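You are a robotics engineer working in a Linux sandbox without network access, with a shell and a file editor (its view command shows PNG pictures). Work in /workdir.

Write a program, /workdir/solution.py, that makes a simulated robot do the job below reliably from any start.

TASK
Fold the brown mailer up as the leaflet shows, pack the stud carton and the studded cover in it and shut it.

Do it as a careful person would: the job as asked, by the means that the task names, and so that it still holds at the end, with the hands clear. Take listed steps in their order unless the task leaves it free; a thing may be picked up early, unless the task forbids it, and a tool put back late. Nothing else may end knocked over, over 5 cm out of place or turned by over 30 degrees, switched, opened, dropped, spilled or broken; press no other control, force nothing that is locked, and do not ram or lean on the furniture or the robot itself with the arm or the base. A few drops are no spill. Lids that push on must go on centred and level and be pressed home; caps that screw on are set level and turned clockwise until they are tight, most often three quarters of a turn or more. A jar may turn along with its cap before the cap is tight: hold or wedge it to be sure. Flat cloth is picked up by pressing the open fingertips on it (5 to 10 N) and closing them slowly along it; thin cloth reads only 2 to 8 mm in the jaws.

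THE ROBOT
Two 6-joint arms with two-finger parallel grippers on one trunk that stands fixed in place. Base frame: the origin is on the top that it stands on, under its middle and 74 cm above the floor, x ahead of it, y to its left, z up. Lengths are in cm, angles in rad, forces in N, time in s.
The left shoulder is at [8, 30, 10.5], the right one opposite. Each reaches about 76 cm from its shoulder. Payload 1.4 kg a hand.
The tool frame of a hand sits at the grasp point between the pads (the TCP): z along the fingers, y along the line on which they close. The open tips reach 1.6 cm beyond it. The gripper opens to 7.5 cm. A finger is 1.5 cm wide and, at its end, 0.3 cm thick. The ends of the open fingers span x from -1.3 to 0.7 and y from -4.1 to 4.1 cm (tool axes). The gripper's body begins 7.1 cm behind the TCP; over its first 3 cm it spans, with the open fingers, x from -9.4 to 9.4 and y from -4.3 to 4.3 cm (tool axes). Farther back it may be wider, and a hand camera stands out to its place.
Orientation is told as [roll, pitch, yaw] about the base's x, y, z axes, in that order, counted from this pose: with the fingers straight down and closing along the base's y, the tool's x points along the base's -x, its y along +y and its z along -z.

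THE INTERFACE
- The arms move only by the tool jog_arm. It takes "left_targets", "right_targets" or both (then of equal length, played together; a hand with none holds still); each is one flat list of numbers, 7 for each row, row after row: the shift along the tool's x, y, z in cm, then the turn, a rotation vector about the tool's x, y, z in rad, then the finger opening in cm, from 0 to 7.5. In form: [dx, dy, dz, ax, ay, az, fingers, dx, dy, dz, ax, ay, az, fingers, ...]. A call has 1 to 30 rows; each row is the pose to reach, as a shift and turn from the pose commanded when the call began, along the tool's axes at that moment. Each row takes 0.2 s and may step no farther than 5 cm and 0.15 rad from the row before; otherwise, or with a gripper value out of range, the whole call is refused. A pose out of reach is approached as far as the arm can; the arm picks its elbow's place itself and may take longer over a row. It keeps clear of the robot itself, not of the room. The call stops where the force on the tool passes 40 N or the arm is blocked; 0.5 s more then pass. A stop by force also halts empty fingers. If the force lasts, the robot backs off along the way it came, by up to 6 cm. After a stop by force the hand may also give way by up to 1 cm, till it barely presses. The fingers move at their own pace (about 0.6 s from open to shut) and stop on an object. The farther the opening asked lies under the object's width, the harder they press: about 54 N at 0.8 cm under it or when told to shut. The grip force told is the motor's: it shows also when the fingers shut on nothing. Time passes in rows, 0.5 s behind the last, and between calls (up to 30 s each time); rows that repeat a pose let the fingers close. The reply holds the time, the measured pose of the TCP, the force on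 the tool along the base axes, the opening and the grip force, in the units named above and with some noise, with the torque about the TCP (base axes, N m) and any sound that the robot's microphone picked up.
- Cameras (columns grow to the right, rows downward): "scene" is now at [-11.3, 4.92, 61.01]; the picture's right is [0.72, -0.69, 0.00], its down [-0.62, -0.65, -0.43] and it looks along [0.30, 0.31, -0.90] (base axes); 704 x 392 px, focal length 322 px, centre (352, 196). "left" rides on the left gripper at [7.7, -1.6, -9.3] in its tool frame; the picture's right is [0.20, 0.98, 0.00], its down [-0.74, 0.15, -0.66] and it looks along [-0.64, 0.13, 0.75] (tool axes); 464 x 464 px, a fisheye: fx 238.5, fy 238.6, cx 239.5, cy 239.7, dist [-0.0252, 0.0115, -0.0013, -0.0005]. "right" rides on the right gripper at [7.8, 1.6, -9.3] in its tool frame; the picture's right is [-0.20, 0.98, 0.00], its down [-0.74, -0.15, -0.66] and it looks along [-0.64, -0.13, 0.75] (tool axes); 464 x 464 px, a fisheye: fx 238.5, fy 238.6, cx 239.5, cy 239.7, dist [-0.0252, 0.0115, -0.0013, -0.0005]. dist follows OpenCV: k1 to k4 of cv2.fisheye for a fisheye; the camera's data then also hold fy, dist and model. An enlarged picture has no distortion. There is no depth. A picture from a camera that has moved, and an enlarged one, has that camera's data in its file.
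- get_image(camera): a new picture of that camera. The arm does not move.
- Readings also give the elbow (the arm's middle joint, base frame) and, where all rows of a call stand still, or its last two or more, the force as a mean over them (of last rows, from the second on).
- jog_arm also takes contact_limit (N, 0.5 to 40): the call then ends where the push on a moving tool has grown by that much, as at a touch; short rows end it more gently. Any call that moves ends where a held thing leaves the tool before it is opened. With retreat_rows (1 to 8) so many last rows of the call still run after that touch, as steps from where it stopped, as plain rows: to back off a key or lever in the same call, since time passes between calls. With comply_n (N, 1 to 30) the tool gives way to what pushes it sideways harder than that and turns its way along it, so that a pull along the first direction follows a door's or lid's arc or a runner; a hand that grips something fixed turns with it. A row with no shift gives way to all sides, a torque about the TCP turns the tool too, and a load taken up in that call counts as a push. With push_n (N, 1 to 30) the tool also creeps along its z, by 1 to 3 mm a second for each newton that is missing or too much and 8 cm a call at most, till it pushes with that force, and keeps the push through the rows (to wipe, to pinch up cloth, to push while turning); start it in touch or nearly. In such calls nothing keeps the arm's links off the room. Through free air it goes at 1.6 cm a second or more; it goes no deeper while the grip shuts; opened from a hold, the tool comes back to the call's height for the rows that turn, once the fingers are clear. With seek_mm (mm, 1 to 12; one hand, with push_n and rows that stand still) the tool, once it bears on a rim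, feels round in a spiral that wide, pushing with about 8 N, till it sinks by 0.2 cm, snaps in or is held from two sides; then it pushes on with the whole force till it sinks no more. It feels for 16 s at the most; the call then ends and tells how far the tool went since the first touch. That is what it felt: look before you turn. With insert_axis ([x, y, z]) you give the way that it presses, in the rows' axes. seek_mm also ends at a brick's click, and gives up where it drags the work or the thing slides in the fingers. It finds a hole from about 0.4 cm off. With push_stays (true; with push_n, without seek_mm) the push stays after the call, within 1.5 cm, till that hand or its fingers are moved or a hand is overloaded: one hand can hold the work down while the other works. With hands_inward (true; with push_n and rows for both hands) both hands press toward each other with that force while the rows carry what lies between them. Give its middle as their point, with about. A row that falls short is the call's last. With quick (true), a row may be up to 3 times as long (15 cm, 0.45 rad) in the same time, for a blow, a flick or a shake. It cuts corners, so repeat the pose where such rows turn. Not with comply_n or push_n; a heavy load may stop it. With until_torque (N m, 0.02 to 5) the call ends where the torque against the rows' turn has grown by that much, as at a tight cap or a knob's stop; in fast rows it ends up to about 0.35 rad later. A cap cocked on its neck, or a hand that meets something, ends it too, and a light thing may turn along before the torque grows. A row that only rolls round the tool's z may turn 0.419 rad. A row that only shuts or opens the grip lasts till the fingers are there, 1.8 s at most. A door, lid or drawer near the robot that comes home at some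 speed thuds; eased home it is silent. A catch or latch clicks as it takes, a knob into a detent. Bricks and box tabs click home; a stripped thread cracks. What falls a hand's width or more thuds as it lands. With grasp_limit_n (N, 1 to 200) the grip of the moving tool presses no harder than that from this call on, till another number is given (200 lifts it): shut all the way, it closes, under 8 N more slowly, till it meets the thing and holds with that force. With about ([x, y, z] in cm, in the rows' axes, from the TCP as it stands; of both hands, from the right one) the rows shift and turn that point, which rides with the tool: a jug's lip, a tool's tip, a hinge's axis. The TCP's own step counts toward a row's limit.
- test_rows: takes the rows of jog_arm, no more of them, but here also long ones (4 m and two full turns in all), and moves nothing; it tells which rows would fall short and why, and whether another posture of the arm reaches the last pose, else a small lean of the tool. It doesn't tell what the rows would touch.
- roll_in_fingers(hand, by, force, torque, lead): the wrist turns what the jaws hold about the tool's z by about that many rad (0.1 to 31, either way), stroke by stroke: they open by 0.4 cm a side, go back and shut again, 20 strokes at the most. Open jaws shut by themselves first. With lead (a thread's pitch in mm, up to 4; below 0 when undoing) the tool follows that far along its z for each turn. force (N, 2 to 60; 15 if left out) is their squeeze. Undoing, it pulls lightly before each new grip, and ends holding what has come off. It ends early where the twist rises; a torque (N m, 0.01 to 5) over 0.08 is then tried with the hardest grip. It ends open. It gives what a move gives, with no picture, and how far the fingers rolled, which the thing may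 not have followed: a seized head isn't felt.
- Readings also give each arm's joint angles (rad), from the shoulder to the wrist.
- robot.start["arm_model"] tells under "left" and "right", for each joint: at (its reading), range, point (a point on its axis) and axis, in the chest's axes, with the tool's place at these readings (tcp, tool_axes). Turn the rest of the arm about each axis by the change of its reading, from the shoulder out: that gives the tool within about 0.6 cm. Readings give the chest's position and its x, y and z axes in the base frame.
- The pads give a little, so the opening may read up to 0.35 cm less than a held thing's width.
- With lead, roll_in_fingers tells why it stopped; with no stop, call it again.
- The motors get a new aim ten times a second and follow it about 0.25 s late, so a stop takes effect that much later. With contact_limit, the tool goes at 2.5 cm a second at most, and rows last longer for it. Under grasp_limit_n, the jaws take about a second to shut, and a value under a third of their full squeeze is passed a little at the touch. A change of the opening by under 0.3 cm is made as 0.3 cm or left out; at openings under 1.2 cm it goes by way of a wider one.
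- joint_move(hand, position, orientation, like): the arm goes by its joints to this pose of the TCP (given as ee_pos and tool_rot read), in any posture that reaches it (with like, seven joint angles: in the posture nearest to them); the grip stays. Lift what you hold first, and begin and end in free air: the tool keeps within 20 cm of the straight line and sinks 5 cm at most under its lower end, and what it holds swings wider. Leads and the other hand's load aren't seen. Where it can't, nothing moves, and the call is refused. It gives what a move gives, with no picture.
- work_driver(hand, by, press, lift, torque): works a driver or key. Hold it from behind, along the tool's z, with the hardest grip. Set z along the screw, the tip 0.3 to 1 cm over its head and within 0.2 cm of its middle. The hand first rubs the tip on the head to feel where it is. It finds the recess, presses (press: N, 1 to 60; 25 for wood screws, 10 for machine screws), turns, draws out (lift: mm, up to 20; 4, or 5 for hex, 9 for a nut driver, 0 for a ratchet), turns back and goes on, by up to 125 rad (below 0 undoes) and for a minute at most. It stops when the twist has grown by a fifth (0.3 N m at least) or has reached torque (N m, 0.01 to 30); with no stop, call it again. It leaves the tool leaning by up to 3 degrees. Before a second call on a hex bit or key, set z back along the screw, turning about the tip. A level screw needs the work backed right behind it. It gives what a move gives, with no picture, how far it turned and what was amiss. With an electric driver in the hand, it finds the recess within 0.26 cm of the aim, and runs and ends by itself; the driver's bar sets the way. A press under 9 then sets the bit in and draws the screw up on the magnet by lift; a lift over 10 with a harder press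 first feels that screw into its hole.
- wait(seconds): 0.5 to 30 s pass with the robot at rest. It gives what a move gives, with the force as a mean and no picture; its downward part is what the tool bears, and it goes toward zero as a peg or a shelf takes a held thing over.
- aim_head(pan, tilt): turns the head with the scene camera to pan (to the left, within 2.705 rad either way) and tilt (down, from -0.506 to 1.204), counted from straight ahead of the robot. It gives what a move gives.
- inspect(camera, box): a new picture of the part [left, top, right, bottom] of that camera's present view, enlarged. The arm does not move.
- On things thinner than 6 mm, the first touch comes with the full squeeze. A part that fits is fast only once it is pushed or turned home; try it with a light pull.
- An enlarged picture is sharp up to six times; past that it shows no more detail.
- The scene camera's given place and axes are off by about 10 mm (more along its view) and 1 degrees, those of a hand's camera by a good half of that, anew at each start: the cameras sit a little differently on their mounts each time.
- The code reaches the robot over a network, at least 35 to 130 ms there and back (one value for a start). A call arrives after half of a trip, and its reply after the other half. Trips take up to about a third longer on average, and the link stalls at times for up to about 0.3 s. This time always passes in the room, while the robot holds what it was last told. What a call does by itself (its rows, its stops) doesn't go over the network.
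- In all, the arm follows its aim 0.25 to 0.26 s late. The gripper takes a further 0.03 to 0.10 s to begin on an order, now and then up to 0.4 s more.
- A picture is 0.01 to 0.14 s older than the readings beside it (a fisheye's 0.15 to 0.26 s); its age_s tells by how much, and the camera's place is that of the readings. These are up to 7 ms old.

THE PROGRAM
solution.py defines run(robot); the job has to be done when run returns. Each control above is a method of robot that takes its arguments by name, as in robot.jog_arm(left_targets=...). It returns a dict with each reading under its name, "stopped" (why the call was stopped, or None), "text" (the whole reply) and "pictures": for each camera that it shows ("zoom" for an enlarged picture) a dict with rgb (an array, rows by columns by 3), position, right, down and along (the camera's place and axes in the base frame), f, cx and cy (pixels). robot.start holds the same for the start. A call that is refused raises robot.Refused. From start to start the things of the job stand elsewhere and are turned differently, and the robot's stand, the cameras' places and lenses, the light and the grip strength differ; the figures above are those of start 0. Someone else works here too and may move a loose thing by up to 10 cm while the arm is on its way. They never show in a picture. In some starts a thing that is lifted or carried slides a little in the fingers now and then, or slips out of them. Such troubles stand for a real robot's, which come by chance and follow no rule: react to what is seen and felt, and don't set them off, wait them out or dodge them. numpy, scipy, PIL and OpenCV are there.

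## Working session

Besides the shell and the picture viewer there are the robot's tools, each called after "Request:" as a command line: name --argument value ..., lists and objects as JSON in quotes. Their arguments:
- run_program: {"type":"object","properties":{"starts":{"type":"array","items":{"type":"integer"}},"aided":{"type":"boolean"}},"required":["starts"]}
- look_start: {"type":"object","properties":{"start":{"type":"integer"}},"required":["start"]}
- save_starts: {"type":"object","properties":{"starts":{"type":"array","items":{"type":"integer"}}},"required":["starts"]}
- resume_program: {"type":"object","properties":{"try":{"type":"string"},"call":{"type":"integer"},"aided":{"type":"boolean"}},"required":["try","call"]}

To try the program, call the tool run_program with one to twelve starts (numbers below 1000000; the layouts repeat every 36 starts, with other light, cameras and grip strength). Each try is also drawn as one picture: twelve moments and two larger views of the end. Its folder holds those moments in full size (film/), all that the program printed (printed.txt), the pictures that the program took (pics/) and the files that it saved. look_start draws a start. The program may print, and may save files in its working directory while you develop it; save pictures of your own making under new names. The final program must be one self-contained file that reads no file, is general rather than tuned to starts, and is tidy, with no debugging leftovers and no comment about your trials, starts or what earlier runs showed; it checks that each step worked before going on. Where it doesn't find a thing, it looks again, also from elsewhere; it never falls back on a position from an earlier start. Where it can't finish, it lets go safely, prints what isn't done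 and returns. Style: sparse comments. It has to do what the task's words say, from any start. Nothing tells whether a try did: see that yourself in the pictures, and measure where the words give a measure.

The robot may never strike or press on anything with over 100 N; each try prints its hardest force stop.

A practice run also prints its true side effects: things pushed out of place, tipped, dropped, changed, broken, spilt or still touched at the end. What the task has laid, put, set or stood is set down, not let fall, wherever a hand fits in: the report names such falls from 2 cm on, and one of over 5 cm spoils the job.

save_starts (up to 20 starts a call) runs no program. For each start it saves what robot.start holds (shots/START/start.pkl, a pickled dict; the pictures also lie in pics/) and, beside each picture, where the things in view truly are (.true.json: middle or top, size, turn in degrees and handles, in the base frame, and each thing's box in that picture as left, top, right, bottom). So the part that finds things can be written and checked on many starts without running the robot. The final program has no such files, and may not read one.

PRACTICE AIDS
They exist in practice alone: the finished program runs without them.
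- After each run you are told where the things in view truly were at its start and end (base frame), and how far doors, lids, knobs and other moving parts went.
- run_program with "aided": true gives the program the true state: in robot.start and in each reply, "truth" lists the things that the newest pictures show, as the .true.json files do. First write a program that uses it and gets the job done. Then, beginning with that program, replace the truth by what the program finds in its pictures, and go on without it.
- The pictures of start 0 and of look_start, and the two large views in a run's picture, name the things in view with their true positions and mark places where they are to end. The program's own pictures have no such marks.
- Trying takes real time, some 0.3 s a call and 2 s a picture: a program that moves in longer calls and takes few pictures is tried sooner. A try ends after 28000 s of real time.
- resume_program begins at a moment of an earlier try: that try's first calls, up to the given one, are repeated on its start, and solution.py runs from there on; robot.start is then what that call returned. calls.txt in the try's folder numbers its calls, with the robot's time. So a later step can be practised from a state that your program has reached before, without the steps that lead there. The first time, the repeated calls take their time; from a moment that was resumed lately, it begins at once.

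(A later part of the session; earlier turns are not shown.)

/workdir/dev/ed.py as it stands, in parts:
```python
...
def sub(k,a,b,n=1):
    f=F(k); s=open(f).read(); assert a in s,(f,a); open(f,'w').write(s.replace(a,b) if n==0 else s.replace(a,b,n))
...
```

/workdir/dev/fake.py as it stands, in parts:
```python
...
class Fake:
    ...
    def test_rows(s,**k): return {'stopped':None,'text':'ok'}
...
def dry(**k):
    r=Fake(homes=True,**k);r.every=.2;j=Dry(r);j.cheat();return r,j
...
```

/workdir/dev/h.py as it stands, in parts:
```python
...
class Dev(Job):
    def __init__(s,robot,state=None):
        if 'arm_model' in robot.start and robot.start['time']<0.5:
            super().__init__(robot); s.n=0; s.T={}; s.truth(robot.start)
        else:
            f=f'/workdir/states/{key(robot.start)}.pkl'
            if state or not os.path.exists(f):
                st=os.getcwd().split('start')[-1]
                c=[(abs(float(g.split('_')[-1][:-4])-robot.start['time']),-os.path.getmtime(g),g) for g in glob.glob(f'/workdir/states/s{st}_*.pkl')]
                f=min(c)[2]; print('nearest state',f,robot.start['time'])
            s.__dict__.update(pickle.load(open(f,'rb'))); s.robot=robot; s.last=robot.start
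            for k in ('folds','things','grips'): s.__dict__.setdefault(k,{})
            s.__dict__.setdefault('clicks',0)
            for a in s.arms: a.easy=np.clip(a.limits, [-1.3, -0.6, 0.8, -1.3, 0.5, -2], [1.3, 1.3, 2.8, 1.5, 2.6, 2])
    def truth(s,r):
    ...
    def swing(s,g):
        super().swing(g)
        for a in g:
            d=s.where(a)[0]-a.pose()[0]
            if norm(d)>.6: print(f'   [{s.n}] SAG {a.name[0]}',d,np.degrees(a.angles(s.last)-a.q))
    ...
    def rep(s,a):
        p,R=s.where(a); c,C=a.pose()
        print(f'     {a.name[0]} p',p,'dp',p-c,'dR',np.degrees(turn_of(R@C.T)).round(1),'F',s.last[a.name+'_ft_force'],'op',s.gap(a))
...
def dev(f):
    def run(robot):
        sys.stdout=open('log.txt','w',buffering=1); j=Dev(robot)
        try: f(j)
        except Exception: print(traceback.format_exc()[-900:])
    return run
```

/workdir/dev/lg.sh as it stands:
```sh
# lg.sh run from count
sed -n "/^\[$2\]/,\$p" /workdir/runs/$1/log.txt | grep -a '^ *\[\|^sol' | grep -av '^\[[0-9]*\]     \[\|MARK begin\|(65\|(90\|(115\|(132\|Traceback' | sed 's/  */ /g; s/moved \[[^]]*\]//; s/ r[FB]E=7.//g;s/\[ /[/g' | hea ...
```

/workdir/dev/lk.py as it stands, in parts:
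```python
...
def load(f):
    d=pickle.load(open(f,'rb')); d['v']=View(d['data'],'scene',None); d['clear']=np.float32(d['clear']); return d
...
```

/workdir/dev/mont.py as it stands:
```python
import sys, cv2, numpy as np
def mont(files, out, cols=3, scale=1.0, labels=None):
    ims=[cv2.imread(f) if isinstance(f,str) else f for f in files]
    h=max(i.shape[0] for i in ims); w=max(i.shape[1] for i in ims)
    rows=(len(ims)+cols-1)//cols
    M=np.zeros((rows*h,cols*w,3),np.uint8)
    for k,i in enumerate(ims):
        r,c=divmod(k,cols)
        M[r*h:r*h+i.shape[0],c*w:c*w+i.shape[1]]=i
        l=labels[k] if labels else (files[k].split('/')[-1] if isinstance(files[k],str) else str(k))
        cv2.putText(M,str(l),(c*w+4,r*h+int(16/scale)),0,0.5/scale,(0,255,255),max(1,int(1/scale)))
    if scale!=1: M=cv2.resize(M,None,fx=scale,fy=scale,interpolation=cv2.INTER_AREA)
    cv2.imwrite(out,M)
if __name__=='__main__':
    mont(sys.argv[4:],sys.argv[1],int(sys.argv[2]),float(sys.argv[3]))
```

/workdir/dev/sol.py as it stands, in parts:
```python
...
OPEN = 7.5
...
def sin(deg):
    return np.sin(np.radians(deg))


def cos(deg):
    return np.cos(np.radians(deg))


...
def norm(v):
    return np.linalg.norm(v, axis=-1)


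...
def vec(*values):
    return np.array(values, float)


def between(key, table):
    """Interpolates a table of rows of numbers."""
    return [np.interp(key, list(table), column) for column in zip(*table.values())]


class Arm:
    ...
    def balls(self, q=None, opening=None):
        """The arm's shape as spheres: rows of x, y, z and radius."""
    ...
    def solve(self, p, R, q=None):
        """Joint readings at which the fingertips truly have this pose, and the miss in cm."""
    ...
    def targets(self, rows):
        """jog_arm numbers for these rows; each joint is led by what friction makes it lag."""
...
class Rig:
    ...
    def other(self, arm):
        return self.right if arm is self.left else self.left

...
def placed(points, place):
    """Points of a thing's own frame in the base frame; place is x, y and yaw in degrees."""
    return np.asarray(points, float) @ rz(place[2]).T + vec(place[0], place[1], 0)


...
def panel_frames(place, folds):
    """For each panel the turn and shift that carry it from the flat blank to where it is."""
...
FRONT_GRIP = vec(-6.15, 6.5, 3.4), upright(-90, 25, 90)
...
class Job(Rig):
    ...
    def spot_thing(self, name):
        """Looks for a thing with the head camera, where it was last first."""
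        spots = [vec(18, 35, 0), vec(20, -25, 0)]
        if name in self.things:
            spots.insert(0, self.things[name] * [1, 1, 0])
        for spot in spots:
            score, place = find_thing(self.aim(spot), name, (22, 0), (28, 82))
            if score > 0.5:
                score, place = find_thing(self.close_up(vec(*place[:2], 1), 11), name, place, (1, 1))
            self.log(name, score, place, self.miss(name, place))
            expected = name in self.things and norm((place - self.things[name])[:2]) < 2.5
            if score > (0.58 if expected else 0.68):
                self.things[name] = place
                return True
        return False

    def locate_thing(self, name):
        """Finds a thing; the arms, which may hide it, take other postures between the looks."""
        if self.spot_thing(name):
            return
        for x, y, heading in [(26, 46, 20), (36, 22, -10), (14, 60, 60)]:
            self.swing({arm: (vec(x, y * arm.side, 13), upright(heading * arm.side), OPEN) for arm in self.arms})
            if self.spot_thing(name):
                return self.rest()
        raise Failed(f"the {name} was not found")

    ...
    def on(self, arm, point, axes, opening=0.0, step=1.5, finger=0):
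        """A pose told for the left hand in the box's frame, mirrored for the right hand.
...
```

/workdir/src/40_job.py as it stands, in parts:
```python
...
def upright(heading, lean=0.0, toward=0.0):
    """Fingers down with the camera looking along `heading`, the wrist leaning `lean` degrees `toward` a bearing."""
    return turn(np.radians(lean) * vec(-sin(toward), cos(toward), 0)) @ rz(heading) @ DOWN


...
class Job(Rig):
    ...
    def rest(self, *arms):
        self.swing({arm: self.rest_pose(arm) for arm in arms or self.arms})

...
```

Request:
resume_program --try "064_start4" --call 180 --aided true

```text
start 4: the program ran to its end; ended at 309 s after 8 calls; force stops 0; side effects: none; picture: runs/068_start4/film.png
truly, at the start (base frame, cm): brown mailer middle [22.8, 8.7, 0.2], turned 63.0 degrees; stud carton middle [27.4, 37.9, 1.0], turned -33.0 degrees; brown mailer inside top [22.4, 8.9, 0.3], turned 63.0 degrees; studded cover middle [10.5, 47.9, 0.9], turned 165.0 degrees; brown mailer right inner wall middle [32.2, 27.0, 0.2], turned to 0.0 degrees (shut 90.0, open 0.0); brown mailer right wall top middle [30.7, 24.1, 0.2], turned to 0.0 degrees (shut 90.0, open 0.0); brown mailer right outer wall middle [29.1, 21.1, 0.2], turned to 0.0 degrees (shut 90.0, open 0.0); brown mailer right front ear middle [36.9, 16.3, 0.2], turned to -0.0 degrees (shut 90.0, open 0.0); brown mailer right back ear middle [20.7, 24.6, 0.2], turned to 0.0 degrees (shut 90.0, open 0.0); brown mailer front wall middle [31.0, 4.5, 0.2], turned to 0.0 degrees (shut 90.0, open 0.0); brown mailer left front ear middle [24.8, -7.2, 0.2], turned to -0.0 degrees (shut 90.0, open 0.0); brown mailer right lid wing middle [11.9, 27.7, 0.2], turned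 to 0.0 degrees (shut 90.0, open 0.0); brown mailer back wall middle [14.6, 12.9, 0.2], turned to -0.0 degrees (shut 90.0, open 0.0); brown mailer left inner wall middle [13.4, -9.7, 0.2], turned to 0.0 degrees (shut 90.0, open 0.0); brown mailer left wall top middle [14.9, -6.7, 0.2], turned to 0.0 degrees (shut 90.0, open 0.0); brown mailer left outer wall middle [16.5, -3.7, 0.2], turned to 0.0 degrees (shut 90.0, open 0.0)
truly, at the end (base frame, cm): brown mailer middle [27.7, -2.0, 0.2], turned -90.0 degrees; stud carton middle [27.4, 37.9, 1.0], turned -33.0 degrees; brown mailer inside top [28.1, -2.0, 0.3], turned -90.0 degrees; studded cover middle [10.5, 47.9, 0.9], turned 165.0 degrees; brown mailer right inner wall middle [27.8, -22.6, 0.2], turned to 0.0 degrees (shut 90.0, open 0.0); brown mailer right wall top middle [27.8, -19.3, 0.2], turned to 0.4 degrees (shut 90.0, open 0.0); brown mailer left inner wall middle [27.6, 18.6, 0.2], turned to -0.0 degrees (shut 90.0, open 0.0); brown mailer right outer wall middle [27.8, -15.9, 0.2], turned to -0.0 degrees (shut 90.0, open 0.0); brown mailer left wall top middle [27.7, 15.3, 0.2], turned to 0.3 degrees (shut 90.0, open 0.0); brown mailer right front ear middle [18.7, -15.3, 0.2], turned to 0.6 degrees (shut 90.0, open 0.0); brown mailer right back ear middle [36.8, -15.2, 0.2], turned to 0.0 degrees (shut 90.0, open 0.0); brown mailer left outer wall middle [27.7, 11.9, 0.2], turned to 0.0 degrees (shut 90.0, open 0.0); brown mailer left front ear middle [18.6, 11.2, 0.2], turned to 0.1 degrees (shut 90.0, open 0.0); brown mailer left back ear middle [36.7, 11.2, 0.2], turned to 0.2 degrees (shut 90.0, open 0.0); brown mailer right lid wing middle [46.1, -13.9, 0.1], turned to 0.4 degrees (shut 90.0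, open 0.0); brown mailer left lid wing middle [46.0, 10.0, 0.1], turned to 0.1 degrees (shut 90.0, open 0.0)
truly, parts that move: brown mailer right inner wall turns from 90 (shut) to 0 (open) degrees: 0 at the start, 0 to 0 on the way, 0 at the end; brown mailer right wall top turns from 90 (shut) to 0 (open) degrees: 0 at the start, 0 to 0.6 on the way, 0.4 at the end; brown mailer right outer wall turns from 90 (shut) to 0 (open) degrees: 0 at the start, 0 to 0.7 on the way, -0 at the end; brown mailer right front ear turns from 90 (shut) to 0 (open) degrees: -0 at the start, -0 to 0.6 on the way, 0.6 at the end; brown mailer right back ear turns from 90 (shut) to 0 (open) degrees: 0 at the start, -0.1 to 0.1 on the way, 0 at the end; brown mailer front wall turns from 90 (shut) to 0 (open) degrees: 0 at the start, -0.5 to 0.4 on the way, 0.1 at the end; brown mailer left front ear turns from 90 (shut) to 0 (open) degrees: -0 at the start, -0.4 to 0.1 on the way, 0.1 at the end; brown mailer right lid wing turns from 90 (shut) to 0 (open) degrees: 0 at the start, 0 to 0.4 on the way, 0.4 at the end
```

```bash
cd /workdir; sh dev/lg.sh 068_start4 180 50
```

```text
(no output)
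```

```bash
cd /workdir; cat runs/068_start4/log.txt | cut -c1-200; python3 dev/mont.py viz/a.png 2 0.9 runs/064_start6/pics/{050,052,056,058}_scene.png; sed -n '/^\[11[0-9]\]/p' runs/064_start12/log.txt | cut -c1-200 | head -12
```

```text
nearest state /workdir/states/s4_292.5.pkl 292.6
[180] MARK begin raising the front wall t=293 box [28.7 -1.2  0. ]  
[184]     [27.14 -2.62 -0.18] [28.4 -1.4  0. ] [-0.64 -0.61 -0.86] [-1.14 -0.79 -0.62] 7.0 6.9
[185]     [27.14 -2.62 -0.18] [27.8 -1.9  0. ] [-0.66 -0.63 -0.86] [-1.82 -1.12 -0.62] 3.7 7.2
^^^^^^^^^^^^^^^^^^^^^
              self.box + [*(shift + 0.5 * unit(shift)), np.clip(swing, -72 - begin, 72 - begin)])
              ^^^^^^^^^^^^^^^^^^^^^^^^^^^^^^^^^^^^^^^^^^^^^^^^^^^^^^^^^^^^^^^^^^^^^^^^^^^^^^^^^^^
  File "/workdir/dev/sol.py", line 855, in drag
    self.look()
    ~~~~~~~~~^^
  File "/workdir/dev/h.py", line 50, in look
    b0,f0=s.box.copy(),dict(s.folds); t=time.process_time(); m=super().look(*g); v,c=s.__dict__.pop('seen')
                                                               ~~~~~~~~~~~~^^^^
  File "/workdir/dev/sol.py", line 766, in look
    view = self.close_up(middle, 34)
  File "/workdir/dev/sol.py", line 335, in close_up
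    return self.picture(box=np.clip([pixel - size, pixel + size], 0, view.rgb.shape[1::-1]).ravel())
                                                                     ^^^^^^^^
AttributeError: 'View' object has no attribute 'rgb'

[112] LOOK 0.038 err [ 0.36 -0.29 -0.15] moved [-1.25 -0.29 -2.06]  0.2s
[116]     [ 24.68  -2.18 -91.86] [  24.3   -1.5 -101. ] [-0.69  1.12 -0.78] [ 0.66 -1.53 -0.81] 4.7 8.0
[117]     [ 24.89  -2.26 -77.57] [ 24.5  -1.8 -85. ] [-1.06  1.37 -0.78] [ 0.74 -2.07 -0.81] 5.4 6.4
[118]     [ 25.11  -2.35 -63.29] [ 24.8  -2.4 -72. ] [-1.34  1.51 -0.78] [ 0.87 -2.02 -0.81] 5.2 5.0
[119]     [ 25.32  -2.43 -49.  ] [ 25.3  -3.  -63. ] [-1.85  1.6  -0.78] [ 1.36 -1.56 -0.81] 6.2 7.6
```

View /workdir/viz/a.png

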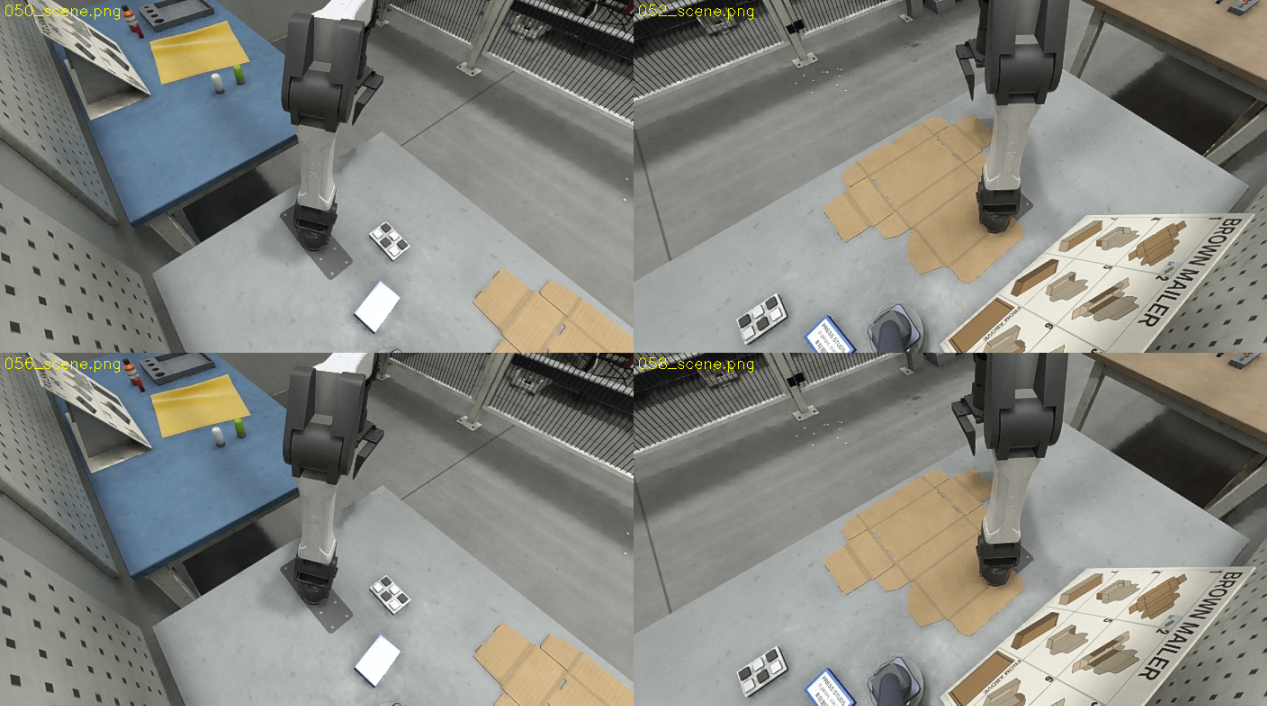

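View /workdir/runs/064_start12/film.png

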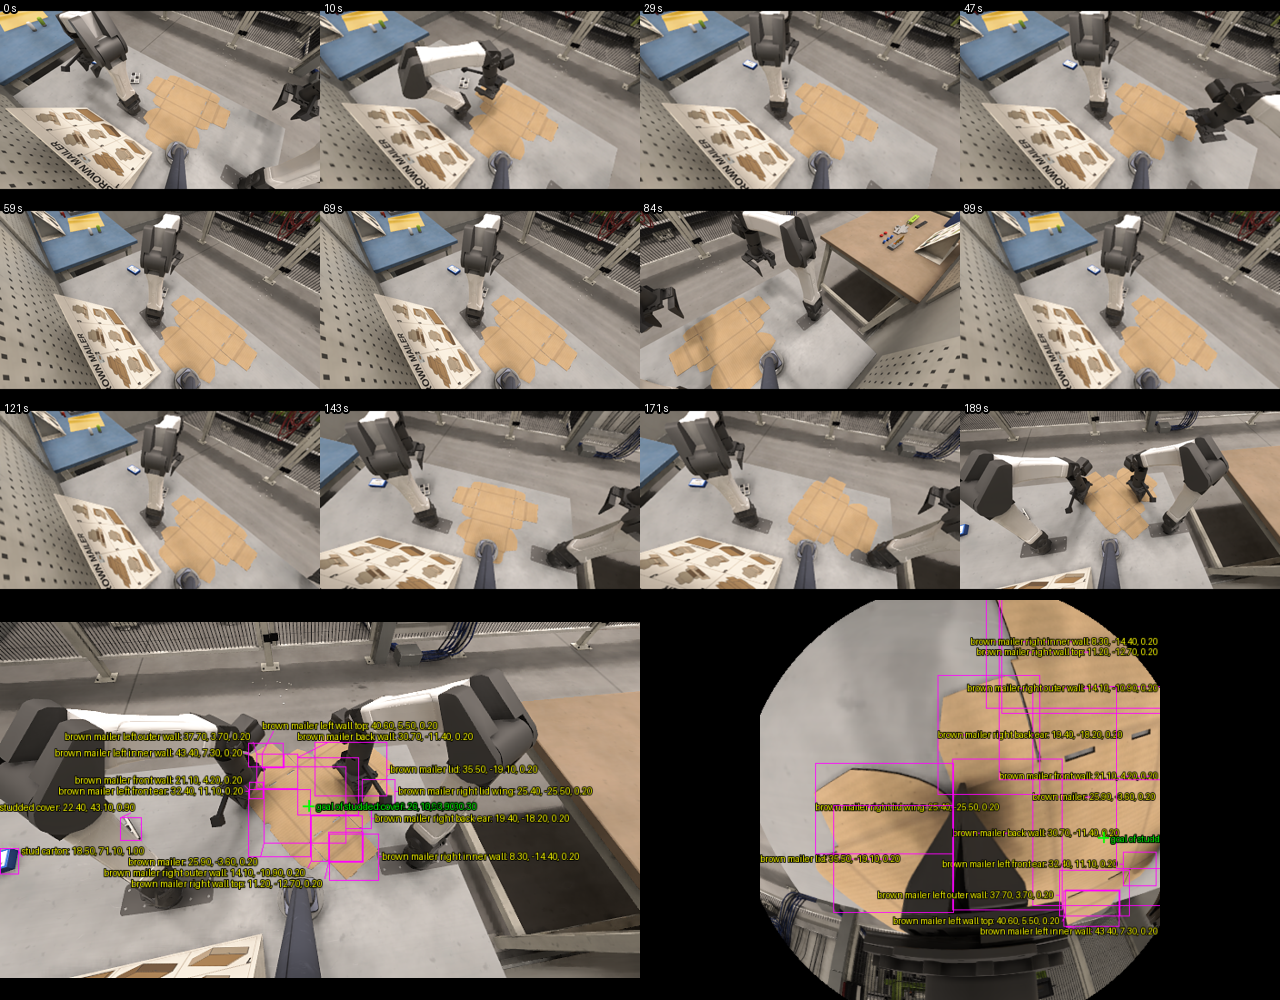

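```bash
cd /workdir; cat > /tmp/e.py <<'E'
import sys; sys.path.insert(0,'/workdir/dev')
from ed import *
sub('dev/h.py',"            s.__dict__.setdefault('clicks',0)\n","            s.__dict__.setdefault('clicks',0); s.overview.rgb=np.zeros((392,704,3),np.uint8)\n")
sub('45','spots = [vec(18, 35, 0), vec(20, -25, 0)]','spots = [vec(18, 35, 0), vec(20, -25, 0), vec(14, 2, 0), vec(4, 55, 0)]')
sub('45','(36, 22, -10)','(32, 22, -10)')
E
python3 /tmp/e.py; grep -a -B4 -A6 "robot's body" runs/064_start33/log.txt | cut -c1-220 | head -30; python3 - <<E 2>&1 | cut -c1-220
import sys; sys.path[:0]=['/workdir/dev','/workdir']
from fake import *
os.chdir('/tmp')
r,j=dry(box=(25.5,-1,0),edge=36)
hand=j.right; j.folds={'front':90,'back':78}
def info(poses,other):
    out=[]
    for pose in poses:
        q,m=hand.solve(*pose[:2]); b=hand.balls(q,pose[2]); t=np.hypot(np.maximum(norm(b[:,:2])-4.8,0),np.maximum(b[:,2]-12,0))-b[:,3]; i=t.argmin()
        own=np.vstack([b[36:43], [[*hand.base[:2], 3, 4.5]]]); H=np.vstack([b[:36],b[-7:]])
        out.append((-m,np.degrees(np.abs(q-hand.limits).min()),t[i],(cdist(H[:,:3],own[:,:3])-own[:,3]-H[:,3:]).min(),(cdist(b[:,:3],other[:,:3])-other[:,3]-b[:,3:]).min()))
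    return 'miss %.2f lim %.0f trunk %.1f own %.1f other %.1f'%tuple(np.min(out,0))+str(np.argmin(out,0))
sweeps = {("back ear", 8.6): {-35: (45, 37, 84), 60: (48, 40, 82), 145: (53, 47, 100)},
                  ("front ear", -8.6): {-35: (-7, 35, 142), 60: (11, 38, 140), 145: (20, 38, 112)}}
for pl in [(27,.5,18),(28,.5,18),(29,2,18),(27,3,18),(28,3,14),(28,5,10),(27,7,8),(29,4,18)]:
    j.box=vec(*pl); o=j.left.balls(j.left.solve(*j.on(j.left,*FRONT_GRIP)[:2])[0],0)
    for (kind, x), postures in sweeps.items():
        def at(angle, up=0.0, step=1.0):
            R, t = panel_frames((0, 0, 0), {**j.folds, (kind, 1): angle})[kind, 1]
            return j.on(hand, R @ vec(x, 14.3, -0.5) + t + up * vec(0, 0.7, 1), upright(*between(angle, postures)), 0, step)
        print(pl,kind,info([at(-35,4)]+[at(a) for a in np.linspace(-35,145,10)],o),'ymax %.1f'%placed([(5.7,23.8,0),(-5.7,23.8,0)],j.box)[:,1].max())
E
```

```text
[354] LOOK 0.010 err [0.29 0.27 0.7 ] moved [-0.01  0.13 -0.24] FW=86/82 BW=81/80 0.3s
[355] held tip [-6.3   6.49  3.43] F[0.3, -0.4, 0.7] op 0.26 box [ 28.6 -10.5   7. ]  FW=91 BW=76 lBE=-3
[357] LOOK 0.013 err [0.27 0.31 0.55] moved [ 0.17 -0.29  0.55] FW=90/90 BW=77/76 0.3s
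[360] back ear tip [3.94 8.04 2.71] F[2.9, -1.6, -0.8] op 0.0 box [27.   0.3 19. ] tilt 1 FW=90 BW=77 lBE=-3 rBE=130
   [363] TXT ["right hand out of reach, approached as far as the arm can: row 1 (row 1: the arm would meet the robot's body; short by 0.8 cm and 0.017 rad)"]
[363] FAILED play({arm: r[1:] for arm, r in rows.items()}, hold, **options)
    ~~~~~~~~~^^^^^^^^^^^^^^^^^^^^^^^^^^^^^^^^^^^^^^^^^^^^^^^^^^^^^^^^^^
  File "/workdir/dev/h.py", line 64, in play
    return super().play(rows,*a,**k)
           ~~~~~~~~~~~~^^^^^^^^^^^^^
  File "/workdir/dev/sol.py", line 235, in play
(27, 0.5, 18) back ear miss -0.01 lim 9 trunk 21.9 own 13.6 other 9.7[ 2  0 10  0 10] ymax 24.9
(27, 0.5, 18) front ear miss -0.01 lim 23 trunk 15.4 own 1.1 other 9.9[ 2  1 10  0 10] ymax 24.9
(28, 0.5, 18) back ear miss -0.01 lim 7 trunk 21.9 own 13.2 other 9.7[ 3  0 10  0 10] ymax 24.9
(28, 0.5, 18) front ear miss -0.01 lim 24 trunk 16.2 own 1.8 other 9.9[ 9  1 10  0 10] ymax 24.9
(29, 2, 18) back ear miss -0.01 lim 5 trunk 21.9 own 13.4 other 9.7[ 6  0 10  0 10] ymax 26.4
(29, 2, 18) front ear miss -0.01 lim 26 trunk 16.2 own 3.4 other 9.9[ 6  1 10  0 10] ymax 26.4
(27, 3, 18) back ear miss -0.01 lim 11 trunk 21.8 own 14.5 other 9.7[ 2  0 10  0 10] ymax 27.4
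(27, 3, 18) front ear miss -0.01 lim 24 trunk 14.0 own 2.9 other 9.9[ 7  1 10  0 10] ymax 27.4
(28, 3, 14) back ear miss -0.00 lim 14 trunk 21.8 own 15.4 other 9.7[10  0 10  0 10] ymax 27.5
(28, 3, 14) front ear miss -0.01 lim 24 trunk 13.6 own 3.5 other 9.9[ 7  1 10  0 10] ymax 27.5
(28, 5, 10) back ear miss -0.01 lim 22 trunk 21.7 own 16.1 other 9.7[10  0 10 10 10] ymax 29.4
(28, 5, 10) front ear miss -0.00 lim 24 trunk 10.5 own 5.8 other 9.9[ 1  2  1  0 10] ymax 29.4
(27, 7, 8) back ear miss -0.01 lim 28 trunk 21.0 own 15.5 other 9.7[ 8  0 10 10 10] ymax 31.4
(27, 7, 8) front ear miss -0.00 lim 25 trunk 7.4 own 8.0 other 9.9[ 1  2  1  0 10] ymax 31.4
(29, 4, 18) back ear miss -0.00 lim 7 trunk 21.7 own 14.0 other 9.7[ 0  0 10  0 10] ymax 28.4
(29, 4, 18) front ear miss -0.01 lim 28 trunk 15.2 own 4.8 other 9.9[ 5  1 10  0 10] ymax 28.4
```

Request:
resume_program --try "064_start4" --call 180 --aided true

```text
start 4: the program ran to its end; ended at 341 s after 22 calls; force stops 1, the hardest at 40 N; side effects: spares box front is still touched; picture: runs/069_start4/film.png
truly, at the start (base frame, cm): brown mailer middle [22.8, 8.7, 0.2], turned 63.0 degrees; stud carton middle [27.4, 37.9, 1.0], turned -33.0 degrees; brown mailer inside top [22.4, 8.9, 0.3], turned 63.0 degrees; studded cover middle [10.5, 47.9, 0.9], turned 165.0 degrees; brown mailer right inner wall middle [32.2, 27.0, 0.2], turned to 0.0 degrees (shut 90.0, open 0.0); brown mailer right wall top middle [30.7, 24.1, 0.2], turned to 0.0 degrees (shut 90.0, open 0.0); brown mailer right outer wall middle [29.1, 21.1, 0.2], turned to 0.0 degrees (shut 90.0, open 0.0); brown mailer right front ear middle [36.9, 16.3, 0.2], turned to -0.0 degrees (shut 90.0, open 0.0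); brown mailer right back ear middle [20.7, 24.6, 0.2], turned to 0.0 degrees (shut 90.0, open 0.0); brown mailer front wall middle [31.0, 4.5, 0.2], turned to 0.0 degrees (shut 90.0, open 0.0); brown mailer left front ear middle [24.8, -7.2, 0.2], turned to -0.0 degrees (shut 90.0, open 0.0); brown mailer right lid wing middle [11.9, 27.7, 0.2], turned to 0.0 degrees (shut 90.0, open 0.0); brown mailer back wall middle [14.6, 12.9, 0.2], turned to -0.0 degrees (shut 90.0, open 0.0); brown mailer left inner wall middle [13.4, -9.7, 0.2], turned to 0.0 degrees (shut 90.0, open 0.0); brown mailer left wall top middle [14.9, -6.7, 0.2], turned to 0.0 degrees (shut 90.0, open 0.0); brown mailer left outer wall middle [16.5, -3.7, 0.2], turned to 0.0 degrees (shut 90.0, open 0.0)
truly, at the end (base frame, cm): brown mailer middle [28.4, -1.8, 0.9], turned -91.0 degrees; stud carton middle [27.4, 37.9, 1.0], turned -33.0 degrees; brown mailer inside top [28.8, -1.8, 1.1], turned -91.0 degrees; studded cover middle [10.5, 47.9, 0.9], turned 165.0 degrees; brown mailer right front ear middle [19.3, -14.9, 2.5], turned to 0.6 degrees (shut 90.0, open 0.0); brown mailer front wall middle [19.4, -1.7, 2.5], turned to 15.3 degrees (shut 90.0, open 0.0); brown mailer right outer wall middle [28.2, -15.7, 0.9], turned to -0.4 degrees (shut 90.0, open 0.0); brown mailer right wall top middle [28.1, -19.1, 0.9], turned to 0.4 degrees (shut 90.0, open 0.0); brown mailer right inner wall middle [28.1, -22.4, 0.9], turned to 0.0 degrees (shut 90.0, open 0.0); brown mailer right back ear middle [37.2, -15.1, 0.2], turned to 0.3 degrees (shut 90.0, open 0.0); brown mailer back wall middle [37.6, -1.9, 0.2], turned to 0.5 degrees (shut 90.0, open 0.0); brown mailer left front ear middle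 [19.7, 11.6, 2.4], turned to 0.1 degrees (shut 90.0, open 0.0); brown mailer left outer wall middle [28.5, 12.1, 0.9], turned to -0.4 degrees (shut 90.0, open 0.0); brown mailer left wall top middle [28.6, 15.5, 0.9], turned to 0.3 degrees (shut 90.0, open 0.0); brown mailer right lid wing middle [46.5, -14.0, -0.6], turned to 0.4 degrees (shut 90.0, open 0.0); brown mailer left back ear middle [37.6, 11.3, 0.2], turned to 0.2 degrees (shut 90.0, open 0.0)
truly, parts that move: brown mailer right inner wall turns from 90 (shut) to 0 (open) degrees: 0 at the start, 0 to 0 on the way, 0 at the end; brown mailer right wall top turns from 90 (shut) to 0 (open) degrees: 0 at the start, 0 to 0.4 on the way, 0.4 at the end; brown mailer right outer wall turns from 90 (shut) to 0 (open) degrees: 0 at the start, -0.4 to 0 on the way, -0.4 at the end; brown mailer right front ear turns from 90 (shut) to 0 (open) degrees: -0 at the start, -0 to 0.6 on the way, 0.6 at the end; brown mailer right back ear turns from 90 (shut) to 0 (open) degrees: 0 at the start, 0 to 0.3 on the way, 0.3 at the end; brown mailer front wall turns from 90 (shut) to 0 (open) degrees: 0 at the start, 0 to 33.9 on the way, 15.3 at the end; brown mailer left front ear turns from 90 (shut) to 0 (open) degrees: -0 at the start, -0 to 0.1 on the way, 0.1 at the end; brown mailer right lid wing turns from 90 (shut) to 0 (open) degrees: 0 at the start, 0 to 0.4 on the way, 0.4 at the end
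```

```bash
cd /workdir; sh dev/lg.sh 069_start4 180 50
```

```text
[189] LOOK 0.034 err [0.17 0.07 0.13]  0.3s
[189] MARK square t=309 box [27.7 -2. 0. ] 
[192] LOOK 0.021 err [0.17 -0.01 0.29]  0.2s
[194] tipped box [28. -2. 0.] tilt 11 LID=-2
[195] in tip [-8.76 6.76 0.6 ] F[-0.8, -0.8, 2.4] op 7.47 box [28. -2. 0.] tilt 12 LID=-2
 [196] STOP stopped in row 8 (right hand): the held thing left the tool; the commanded pose is now the measured one
[198] gripped tip [-8.26 6.68 2.29] F[2.7, -0.7, -1.3] op 0.22 box [26.2 -2.1 -2. ] tilt 8 FW=31 BW=4 LID=-2
 [200] TIGHT arms 28.5 trunk -1.1
 [200] TXT ["right hand out of reach, approached as far as the arm can: row 1 (row 1: the arm would meet the robot's body; short by 0.4 cm and 0.035 rad)"]
[200] FAILED play({arm: r[1:] for arm, r in rows.items()}, hold, **options)
sol.Failed: a move ended early (out of reach)
 [201] TXT ["right hand out of reach, approached as far as the arm can: row 2 (row 2: the arm would meet the robot's body; short by 1.6 cm and 0.017 rad)"]
 [202] STOP stopped in row 4 (right hand): the force on the tool passed its limit at 40 N (the readings are from after the stop); the commanded pose is now the measured one
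sol.Failed: a move ended early (stopped in row 4 (right hand): the force on the tool passed its limit at 40 N (the readings are from after the stop); the commanded pose is now
```

```bash
cd /workdir; cat > solution.py <<'E'
import sys; sys.path.insert(0,'/workdir/dev')
from h import *
import copy
def main(j):
    rnd=np.random.default_rng(1); out=[]
    for a in j.arms:
        j.swing({a:(vec(34,a.side*16,9),upright(-25*a.side),OPEN)})
        n=0
        while n<130:
            ang=rnd.uniform(-95,20)*a.side; r=rnd.uniform(8,34)
            p=a.base+vec(r*cos(ang),r*sin(ang),rnd.uniform(.3,8))
            R=upright(ang+rnd.uniform(-115,115),rnd.uniform(0,60),ang+180+rnd.normal(0,50))
            q,m=a.solve(p,R)
            if m>.05: continue
            b=a.balls(q,OPEN); own=np.vstack([b[36:43], [[*a.base[:2], 3, 4.5]]]); H=np.vstack([b[:36],b[-7:]])
            o=(cdist(H[:,:3],own[:,:3])-own[:,3]-H[:,3:]).min(); t=(norm(b[:,:2])-b[:,3]-4.8).min()
            if not -4<min(o,t)<1: continue
            c=copy.deepcopy(a); qs=a.q+np.r_[np.linspace(0,.7,11)[1:],np.linspace(.7,1,21)[1:]][:,None]*(q-a.q)
            try: rep=j.robot.test_rows(**{a.name+'_targets':c.targets([(x,OPEN) for x in qs])})
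            except Exception as e: print(e); continue
            out.append((a.name,qs+c.lead,rep['text'])); n+=1
        j.rest(a)
    pickle.dump((out,j.arms),open('tr.pkl','wb'))
    for o in out[:6]: print(o[2][:500])
run=dev(main)
E
```

```text
(no output)
```

Request:
resume_program --try "064_start4" --call 180 --aided false

```text
start 4: the program ran to its end; ended at 324 s after 264 calls; force stops 0; side effects: none; picture: runs/070_start4/film.png
truly, at the start (base frame, cm): brown mailer middle [22.8, 8.7, 0.2], turned 63.0 degrees; stud carton middle [27.4, 37.9, 1.0], turned -33.0 degrees; brown mailer inside top [22.4, 8.9, 0.3], turned 63.0 degrees; studded cover middle [10.5, 47.9, 0.9], turned 165.0 degrees; brown mailer right inner wall middle [32.2, 27.0, 0.2], turned to 0.0 degrees (shut 90.0, open 0.0); brown mailer right wall top middle [30.7, 24.1, 0.2], turned to 0.0 degrees (shut 90.0, open 0.0); brown mailer right outer wall middle [29.1, 21.1, 0.2], turned to 0.0 degrees (shut 90.0, open 0.0); brown mailer right front ear middle [36.9, 16.3, 0.2], turned to -0.0 degrees (shut 90.0, open 0.0); brown mailer right back ear middle [20.7, 24.6, 0.2], turned to 0.0 degrees (shut 90.0, open 0.0); brown mailer front wall middle [31.0, 4.5, 0.2], turned to 0.0 degrees (shut 90.0, open 0.0); brown mailer left front ear middle [24.8, -7.2, 0.2], turned to -0.0 degrees (shut 90.0, open 0.0); brown mailer right lid wing middle [11.9, 27.7, 0.2], turned to 0.0 degrees (shut 90.0, open 0.0); brown mailer back wall middle [14.6, 12.9, 0.2], turned to -0.0 degrees (shut 90.0, open 0.0); brown mailer left inner wall middle [13.4, -9.7, 0.2], turned to 0.0 degrees (shut 90.0, open 0.0); brown mailer left wall top middle [14.9, -6.7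, 0.2], turned to 0.0 degrees (shut 90.0, open 0.0); brown mailer left outer wall middle [16.5, -3.7, 0.2], turned to 0.0 degrees (shut 90.0, open 0.0)
truly, at the end (base frame, cm): brown mailer middle [28.7, -1.2, 0.2], turned -90.0 degrees; stud carton middle [27.4, 37.9, 1.0], turned -33.0 degrees; brown mailer inside top [29.1, -1.2, 0.3], turned -90.0 degrees; studded cover middle [10.5, 47.9, 0.9], turned 165.0 degrees; brown mailer right inner wall middle [28.7, -21.8, 0.2], turned to 0.0 degrees (shut 90.0, open 0.0); brown mailer left inner wall middle [28.8, 19.4, 0.2], turned to -0.0 degrees (shut 90.0, open 0.0); brown mailer right wall top middle [28.7, -18.5, 0.2], turned to 0.4 degrees (shut 90.0, open 0.0); brown mailer left wall top middle [28.8, 16.1, 0.2], turned to 0.3 degrees (shut 90.0, open 0.0); brown mailer right outer wall middle [28.7, -15.1, 0.2], turned to -0.0 degrees (shut 90.0, open 0.0); brown mailer right front ear middle [19.6, -14.4, 0.2], turned to 0.6 degrees (shut 90.0, open 0.0); brown mailer left outer wall middle [28.8, 12.7, 0.2], turned to -0.0 degrees (shut 90.0, open 0.0); brown mailer right back ear middle [37.8, -14.4, 0.2], turned to 0.0 degrees (shut 90.0, open 0.0); brown mailer left front ear middle [19.7, 12.1, 0.2], turned to 0.1 degrees (shut 90.0, open 0.0); brown mailer left back ear middle [37.8, 12.0, 0.2], turned to 0.2 degrees (shut 90.0, open 0.0); brown mailer right lid wing middle [47.1, -13.2, 0.1], turned to 0.4 degrees (shut 90.0, open 0.0); brown mailer left lid wing middle [47.1, 10.8, 0.1], turned to 0.1 degrees (shut 90.0, open 0.0)
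truly, parts that move: brown mailer right inner wall turns from 90 (shut) to 0 (open) degrees: 0 at the start, 0 to 0 on the way, 0 at the end; brown mailer right wall top turns from 90 (shut) to 0 (open) degrees: 0 at the start, 0 to 0.4 on the way, 0.4 at the end; brown mailer right outer wall turns from 90 (shut) to 0 (open) degrees: 0 at the start, 0 to 0 on the way, -0 at the end; brown mailer right front ear turns from 90 (shut) to 0 (open) degrees: -0 at the start, -0 to 0.6 on the way, 0.6 at the end; brown mailer right back ear turns from 90 (shut) to 0 (open) degrees: 0 at the start, 0 to 0 on the way, 0 at the end; brown mailer front wall turns from 90 (shut) to 0 (open) degrees: 0 at the start, 0 to 0.1 on the way, 0.1 at the end; brown mailer left front ear turns from 90 (shut) to 0 (open) degrees: -0 at the start, -0 to 0.1 on the way, 0.1 at the end; brown mailer right lid wing turns from 90 (shut) to 0 (open) degrees: 0 at the start, 0 to 0.4 on the way, 0.4 at the end
```

```bash
cd /workdir; cat runs/070_start4/log.txt | cut -c1-500 | head -30
```

```text
left hand would fall short: row 29, 30 (row 29: the arm would meet the robot's body; short by 0.4 cm and 0.035 rad; no clear posture reaches the last pose from here; it does with the tool turned by [0.14, 0.227, 0.035] rad about the base axes)
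every row is in reach
every row is in reach
every row is in reach
left hand would fall short: row 13, 14, 15, 16, 17, 18, 19, 20, 21, 22, 23, 24, 25, 26, 27, 28, 29, 30 (row 13: the arm would meet the robot's body; short by 0.6 cm and 0.07 rad; no clear posture reaches the last pose from here)
left hand would fall short: row 14, 15, 16, 17, 18, 19, 20, 21, 22, 23, 24, 25, 26, 27, 28, 29, 30 (row 14: the arm would meet the robot's body; short by 0.6 cm and 0.052 rad; no clear posture reaches the last pose from here)
```

```bash
cd /workdir; cat > dev/t_self.py <<'E'
import sys; sys.path[:0]=['/workdir/dev']
from h import *
out,arms=pickle.load(open('/workdir/runs/070_start4/tr.pkl','rb')); A={a.name:a for a in arms}
def met(a,q):
    f=a.fit; a.fit=np.zeros(18); b=a.balls(q,OPEN); a.fit=f
    idx=np.r_[0:36,len(b)-7:len(b)]; H=b[idx]
    up=(cdist(H[:,:3],b[36:43,:3])-b[36:43,3]-H[:,3:]); base=norm(H[:,:3]-[*a.base[:2],3])-4.5-H[:,3]
    t=np.hypot(np.maximum(norm(b[:,:2])-4.8,0),np.maximum(b[:,2]-12,0))-b[:,3]
    i,k=np.unravel_index(up.argmin(),up.shape)
    return up.min(),idx[i],k,base.min(),idx[base.argmin()],t.min(),t.argmin(),b[t.argmin(),:3]
bad=[];ok=[]
for n,qs,t in out:
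    m=re.search(r'\(row (\d+): (.*?);',t)
    if m and 'body' not in m[2]: continue
    k=int(m[1])-1 if m else 30
    if m: bad.append(met(A[n],qs[k]))
    ok+= [met(A[n],q) for q in qs[max(0,k-4):k-1 if m else k]]
for b in sorted(bad,key=lambda b:-min(b[0],b[3],b[5]))[::3]: print('BAD up %.1f (%d,%d) base %.1f (%d) trunk %.1f (%d) %s'%b)
print(len(bad),len(ok))
for c in (0,3,5):
  for b in sorted(ok,key=lambda b:b[c])[:12:3]: print('OK  up %.1f (%d,%d) base %.1f (%d) trunk %.1f (%d) %s'%b)
E
python3 dev/t_self.py
```

```text
BAD up 2.4 (13,0) base 5.6 (1) trunk 4.0 (18) [ 6.88  7.24 13.49]
BAD up 2.9 (12,0) base 6.7 (2) trunk 1.7 (19) [-1.9  -7.62 12.52]
BAD up 1.2 (13,0) base 5.0 (13) trunk 13.6 (35) [  5.28 -18.76  17.52]
BAD up 1.1 (12,0) base 5.3 (12) trunk 10.3 (18) [  3.66 -15.57  15.28]
BAD up 0.9 (13,0) base 4.1 (13) trunk 19.6 (35) [ 16.34 -20.87  12.8 ]
BAD up 0.8 (13,0) base 2.9 (13) trunk 17.9 (0) [ 16.52 -16.31   7.46]
BAD up 0.8 (13,0) base 4.8 (5) trunk 14.9 (19) [12.86 16.64 13.24]
BAD up 0.7 (5,0) base 5.3 (1) trunk 12.4 (19) [ 4.89 16.3  18.5 ]
BAD up 0.7 (35,0) base 6.9 (35) trunk 3.3 (18) [ 2.94 -8.36 14.45]
BAD up 0.7 (12,0) base 5.2 (12) trunk 11.5 (18) [  9.37 -14.93  12.78]
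BAD up 0.6 (35,0) base 7.0 (35) trunk 5.3 (19) [ 0.34  9.12 17.14]
BAD up 0.6 (13,0) base 3.2 (5) trunk 20.6 (39) [  3.3  -26.75  22.13]
BAD up 0.6 (35,1) base 7.5 (35) trunk 9.6 (18) [ 11.84 -10.23  13.87]
BAD up 0.6 (4,0) base 4.2 (0) trunk 12.7 (13) [ 9.72 16.13 15.59]
BAD up 0.5 (14,0) base 5.3 (12) trunk 9.5 (19) [  5.47 -12.71  18.03]
BAD up 0.5 (35,2) base 5.9 (0) trunk 3.8 (61) [ 1.26 -4.79 19.49]
BAD up 0.5 (11,0) base 3.7 (1) trunk 6.5 (18) [ 7.95  9.53 14.01]
BAD up 0.4 (13,0) base 4.6 (1) trunk 20.2 (39) [ -0.6  -27.41  20.06]
BAD up 0.4 (22,0) base 4.9 (35) trunk 17.0 (35) [ 7.32 22.8  11.82]
BAD up 0.4 (35,0) base 6.7 (35) trunk 21.3 (36) [  7.68 -28.91  10.48]
BAD up 0.4 (35,1) base 7.4 (5) trunk 18.9 (17) [19.37 16.1   8.11]
BAD up 0.4 (35,0) base 3.6 (35) trunk 21.7 (12) [ 20.95 -19.01  12.46]
BAD up 0.3 (12,0) base 4.2 (10) trunk 12.2 (18) [  8.69 -16.2    9.58]
BAD up 0.3 (11,0) base 3.8 (1) trunk 11.7 (19) [ 6.15 16.4  15.24]
BAD up 0.3 (35,1) base 8.8 (35) trunk 18.6 (19) [17.76 16.39 16.99]
BAD up 0.3 (13,0) base 4.0 (1) trunk 11.6 (19) [ 8.78 15.39 13.82]
BAD up 0.3 (13,0) base 3.5 (5) trunk 21.0 (35) [  9.19 -25.07  19.26]
BAD up 0.3 (13,0) base 0.4 (3) trunk 23.8 (36) [  7.21 -31.59  10.48]
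BAD up 0.2 (35,1) base 7.6 (35) trunk 3.0 (19) [ 5.52  7.23 12.71]
BAD up 0.2 (35,1) base 7.7 (35) trunk 15.7 (16) [ 17.41 -13.37  13.38]
BAD up 0.2 (35,0) base 5.7 (35) trunk 6.4 (61) [12.07  2.6  18.67]
BAD up 0.2 (35,1) base 7.7 (35) trunk 19.8 (13) [15.53 21.11 14.72]
BAD up 0.1 (35,0) base 5.9 (35) trunk 21.8 (38) [  4.02 -29.31  18.27]
BAD up 0.1 (5,0) base 4.0 (1) trunk 19.8 (39) [  2.7  -26.21  21.65]
BAD up 0.1 (35,1) base 6.2 (35) trunk 1.4 (61) [ 2.4   1.89 17.12]
BAD up 0.1 (35,1) base 9.1 (35) trunk 10.5 (19) [12.46 10.49 15.18]
BAD up 0.0 (35,0) base 6.4 (35) trunk 20.6 (12) [ 19.63 -18.71  13.73]
BAD up 0.0 (35,1) base 6.2 (4) trunk 12.6 (57) [ 18.04 -11.19  13.16]
BAD up -0.0 (12,0) base 4.9 (12) trunk 19.3 (39) [-1.21 26.72 19.19]
BAD up -0.0 (35,0) base 4.8 (35) trunk 9.5 (18) [ 10.12 -11.18  15.7 ]
BAD up -0.0 (10,0) base 4.1 (0) trunk 20.5 (18) [ 12.99 -22.46  17.65]
BAD up -0.1 (35,0) base 6.0 (35) trunk 18.7 (13) [18.5  17.25 13.38]
BAD up -0.1 (13,0) base 4.9 (3) trunk 15.7 (35) [ 12.09 -17.31  19.14]
BAD up -0.1 (35,1) base 8.5 (12) trunk 4.7 (61) [12.95 -2.54 10.87]
BAD up -0.1 (13,0) base 4.2 (1) trunk 16.6 (19) [11.34 19.38 15.64]
BAD up -0.2 (35,1) base 7.0 (35) trunk 14.4 (61) [16.95  8.   23.47]
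BAD up -0.2 (12,0) base 4.2 (0) trunk 10.5 (35) [ 1.17 15.32 18.83]
BAD up -0.3 (35,1) base 9.0 (35) trunk 12.9 (15) [12.95 14.09 14.69]
BAD up -0.3 (35,1) base 8.4 (35) trunk 4.4 (18) [ 7.33 -7.28 13.63]
BAD up -0.3 (35,0) base 4.1 (35) trunk 20.4 (0) [ 19.25 -17.01   6.71]
BAD up -0.4 (35,2) base 8.3 (1) trunk 11.6 (18) [ 12.53 -10.49  18.  ]
BAD up -0.4 (35,1) base 5.6 (1) trunk 23.8 (36) [  7.22 -31.59  10.48]
BAD up -0.5 (13,0) base 3.0 (3) trunk 8.1 (35) [  8.98 -11.74  14.19]
BAD up 3.4 (35,2) base 8.8 (1) trunk -0.5 (19) [0.29 5.7  7.6 ]
BAD up -0.6 (35,2) base 8.3 (1) trunk 21.9 (36) [ 7.92 29.45 10.48]
BAD up -0.7 (35,1) base 6.4 (35) trunk 3.2 (18) [ 4.53 -8.24 11.74]
BAD up -0.7 (35,1) base 6.0 (1) trunk 18.1 (12) [ 15.55 -19.18  11.65]
BAD up -0.8 (35,0) base 5.3 (35) trunk 20.9 (38) [  1.07 -29.23  15.82]
BAD up -0.9 (35,2) base 5.7 (1) trunk 22.9 (37) [  7.17 -30.52  14.82]
BAD up -1.0 (35,2) base 4.8 (0) trunk 9.3 (18) [  9.96 -11.84  11.9 ]
BAD up -1.1 (35,2) base 4.0 (0) trunk 15.5 (1) [11.03 17.62  8.65]
BAD up -1.1 (35,2) base 5.8 (1) trunk 3.0 (18) [ 4.27  7.6  13.98]
BAD up -1.3 (35,3) base 4.2 (0) trunk 11.2 (18) [  8.19 -15.22  14.05]
BAD up 6.7 (13,0) base 9.0 (13) trunk -1.4 (18) [ 1.74  2.86 10.3 ]
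BAD up 6.2 (35,0) base 10.8 (35) trunk -1.5 (16) [ 2.51 -2.57  9.27]
BAD up -1.8 (35,2) base 7.0 (0) trunk 7.3 (18) [  4.17 -12.45  14.45]
197 843
OK  up -0.8 (35,2) base 4.7 (0) trunk 15.9 (1) [11.76 17.62  9.14]
OK  up -0.6 (35,2) base 5.6 (0) trunk 9.3 (18) [ 10.69 -11.2   12.28]
OK  up -0.5 (35,2) base 6.8 (1) trunk 3.1 (18) [ 5.46  6.73 14.37]
OK  up -0.4 (35,2) base 9.0 (1) trunk 6.0 (19) [ 5.86  9.25 16.2 ]
OK  up 1.5 (22,0) base 0.1 (13) trunk 23.2 (1) [ 15.08 -24.13   2.16]
OK  up 0.4 (35,1) base 0.8 (4) trunk 19.2 (1) [14.23 19.89  3.73]
OK  up 2.0 (35,0) base 1.3 (35) trunk 14.2 (57) [15.54 16.54 14.97]
OK  up 1.0 (56,0) base 1.3 (35) trunk 21.6 (38) [  0.32 -30.04  14.77]
OK  up 12.1 (13,0) base 12.6 (15) trunk -2.3 (60) [ 6.19  0.01 10.05]
OK  up 10.2 (55,2) base 12.9 (13) trunk -1.8 (12) [ 4.65 -1.38 10.23]
OK  up 8.2 (55,2) base 15.7 (55) trunk -1.4 (19) [3.56 2.71 7.73]
OK  up 7.0 (55,1) base 14.3 (55) trunk -1.4 (19) [2.55 3.62 7.19]
```

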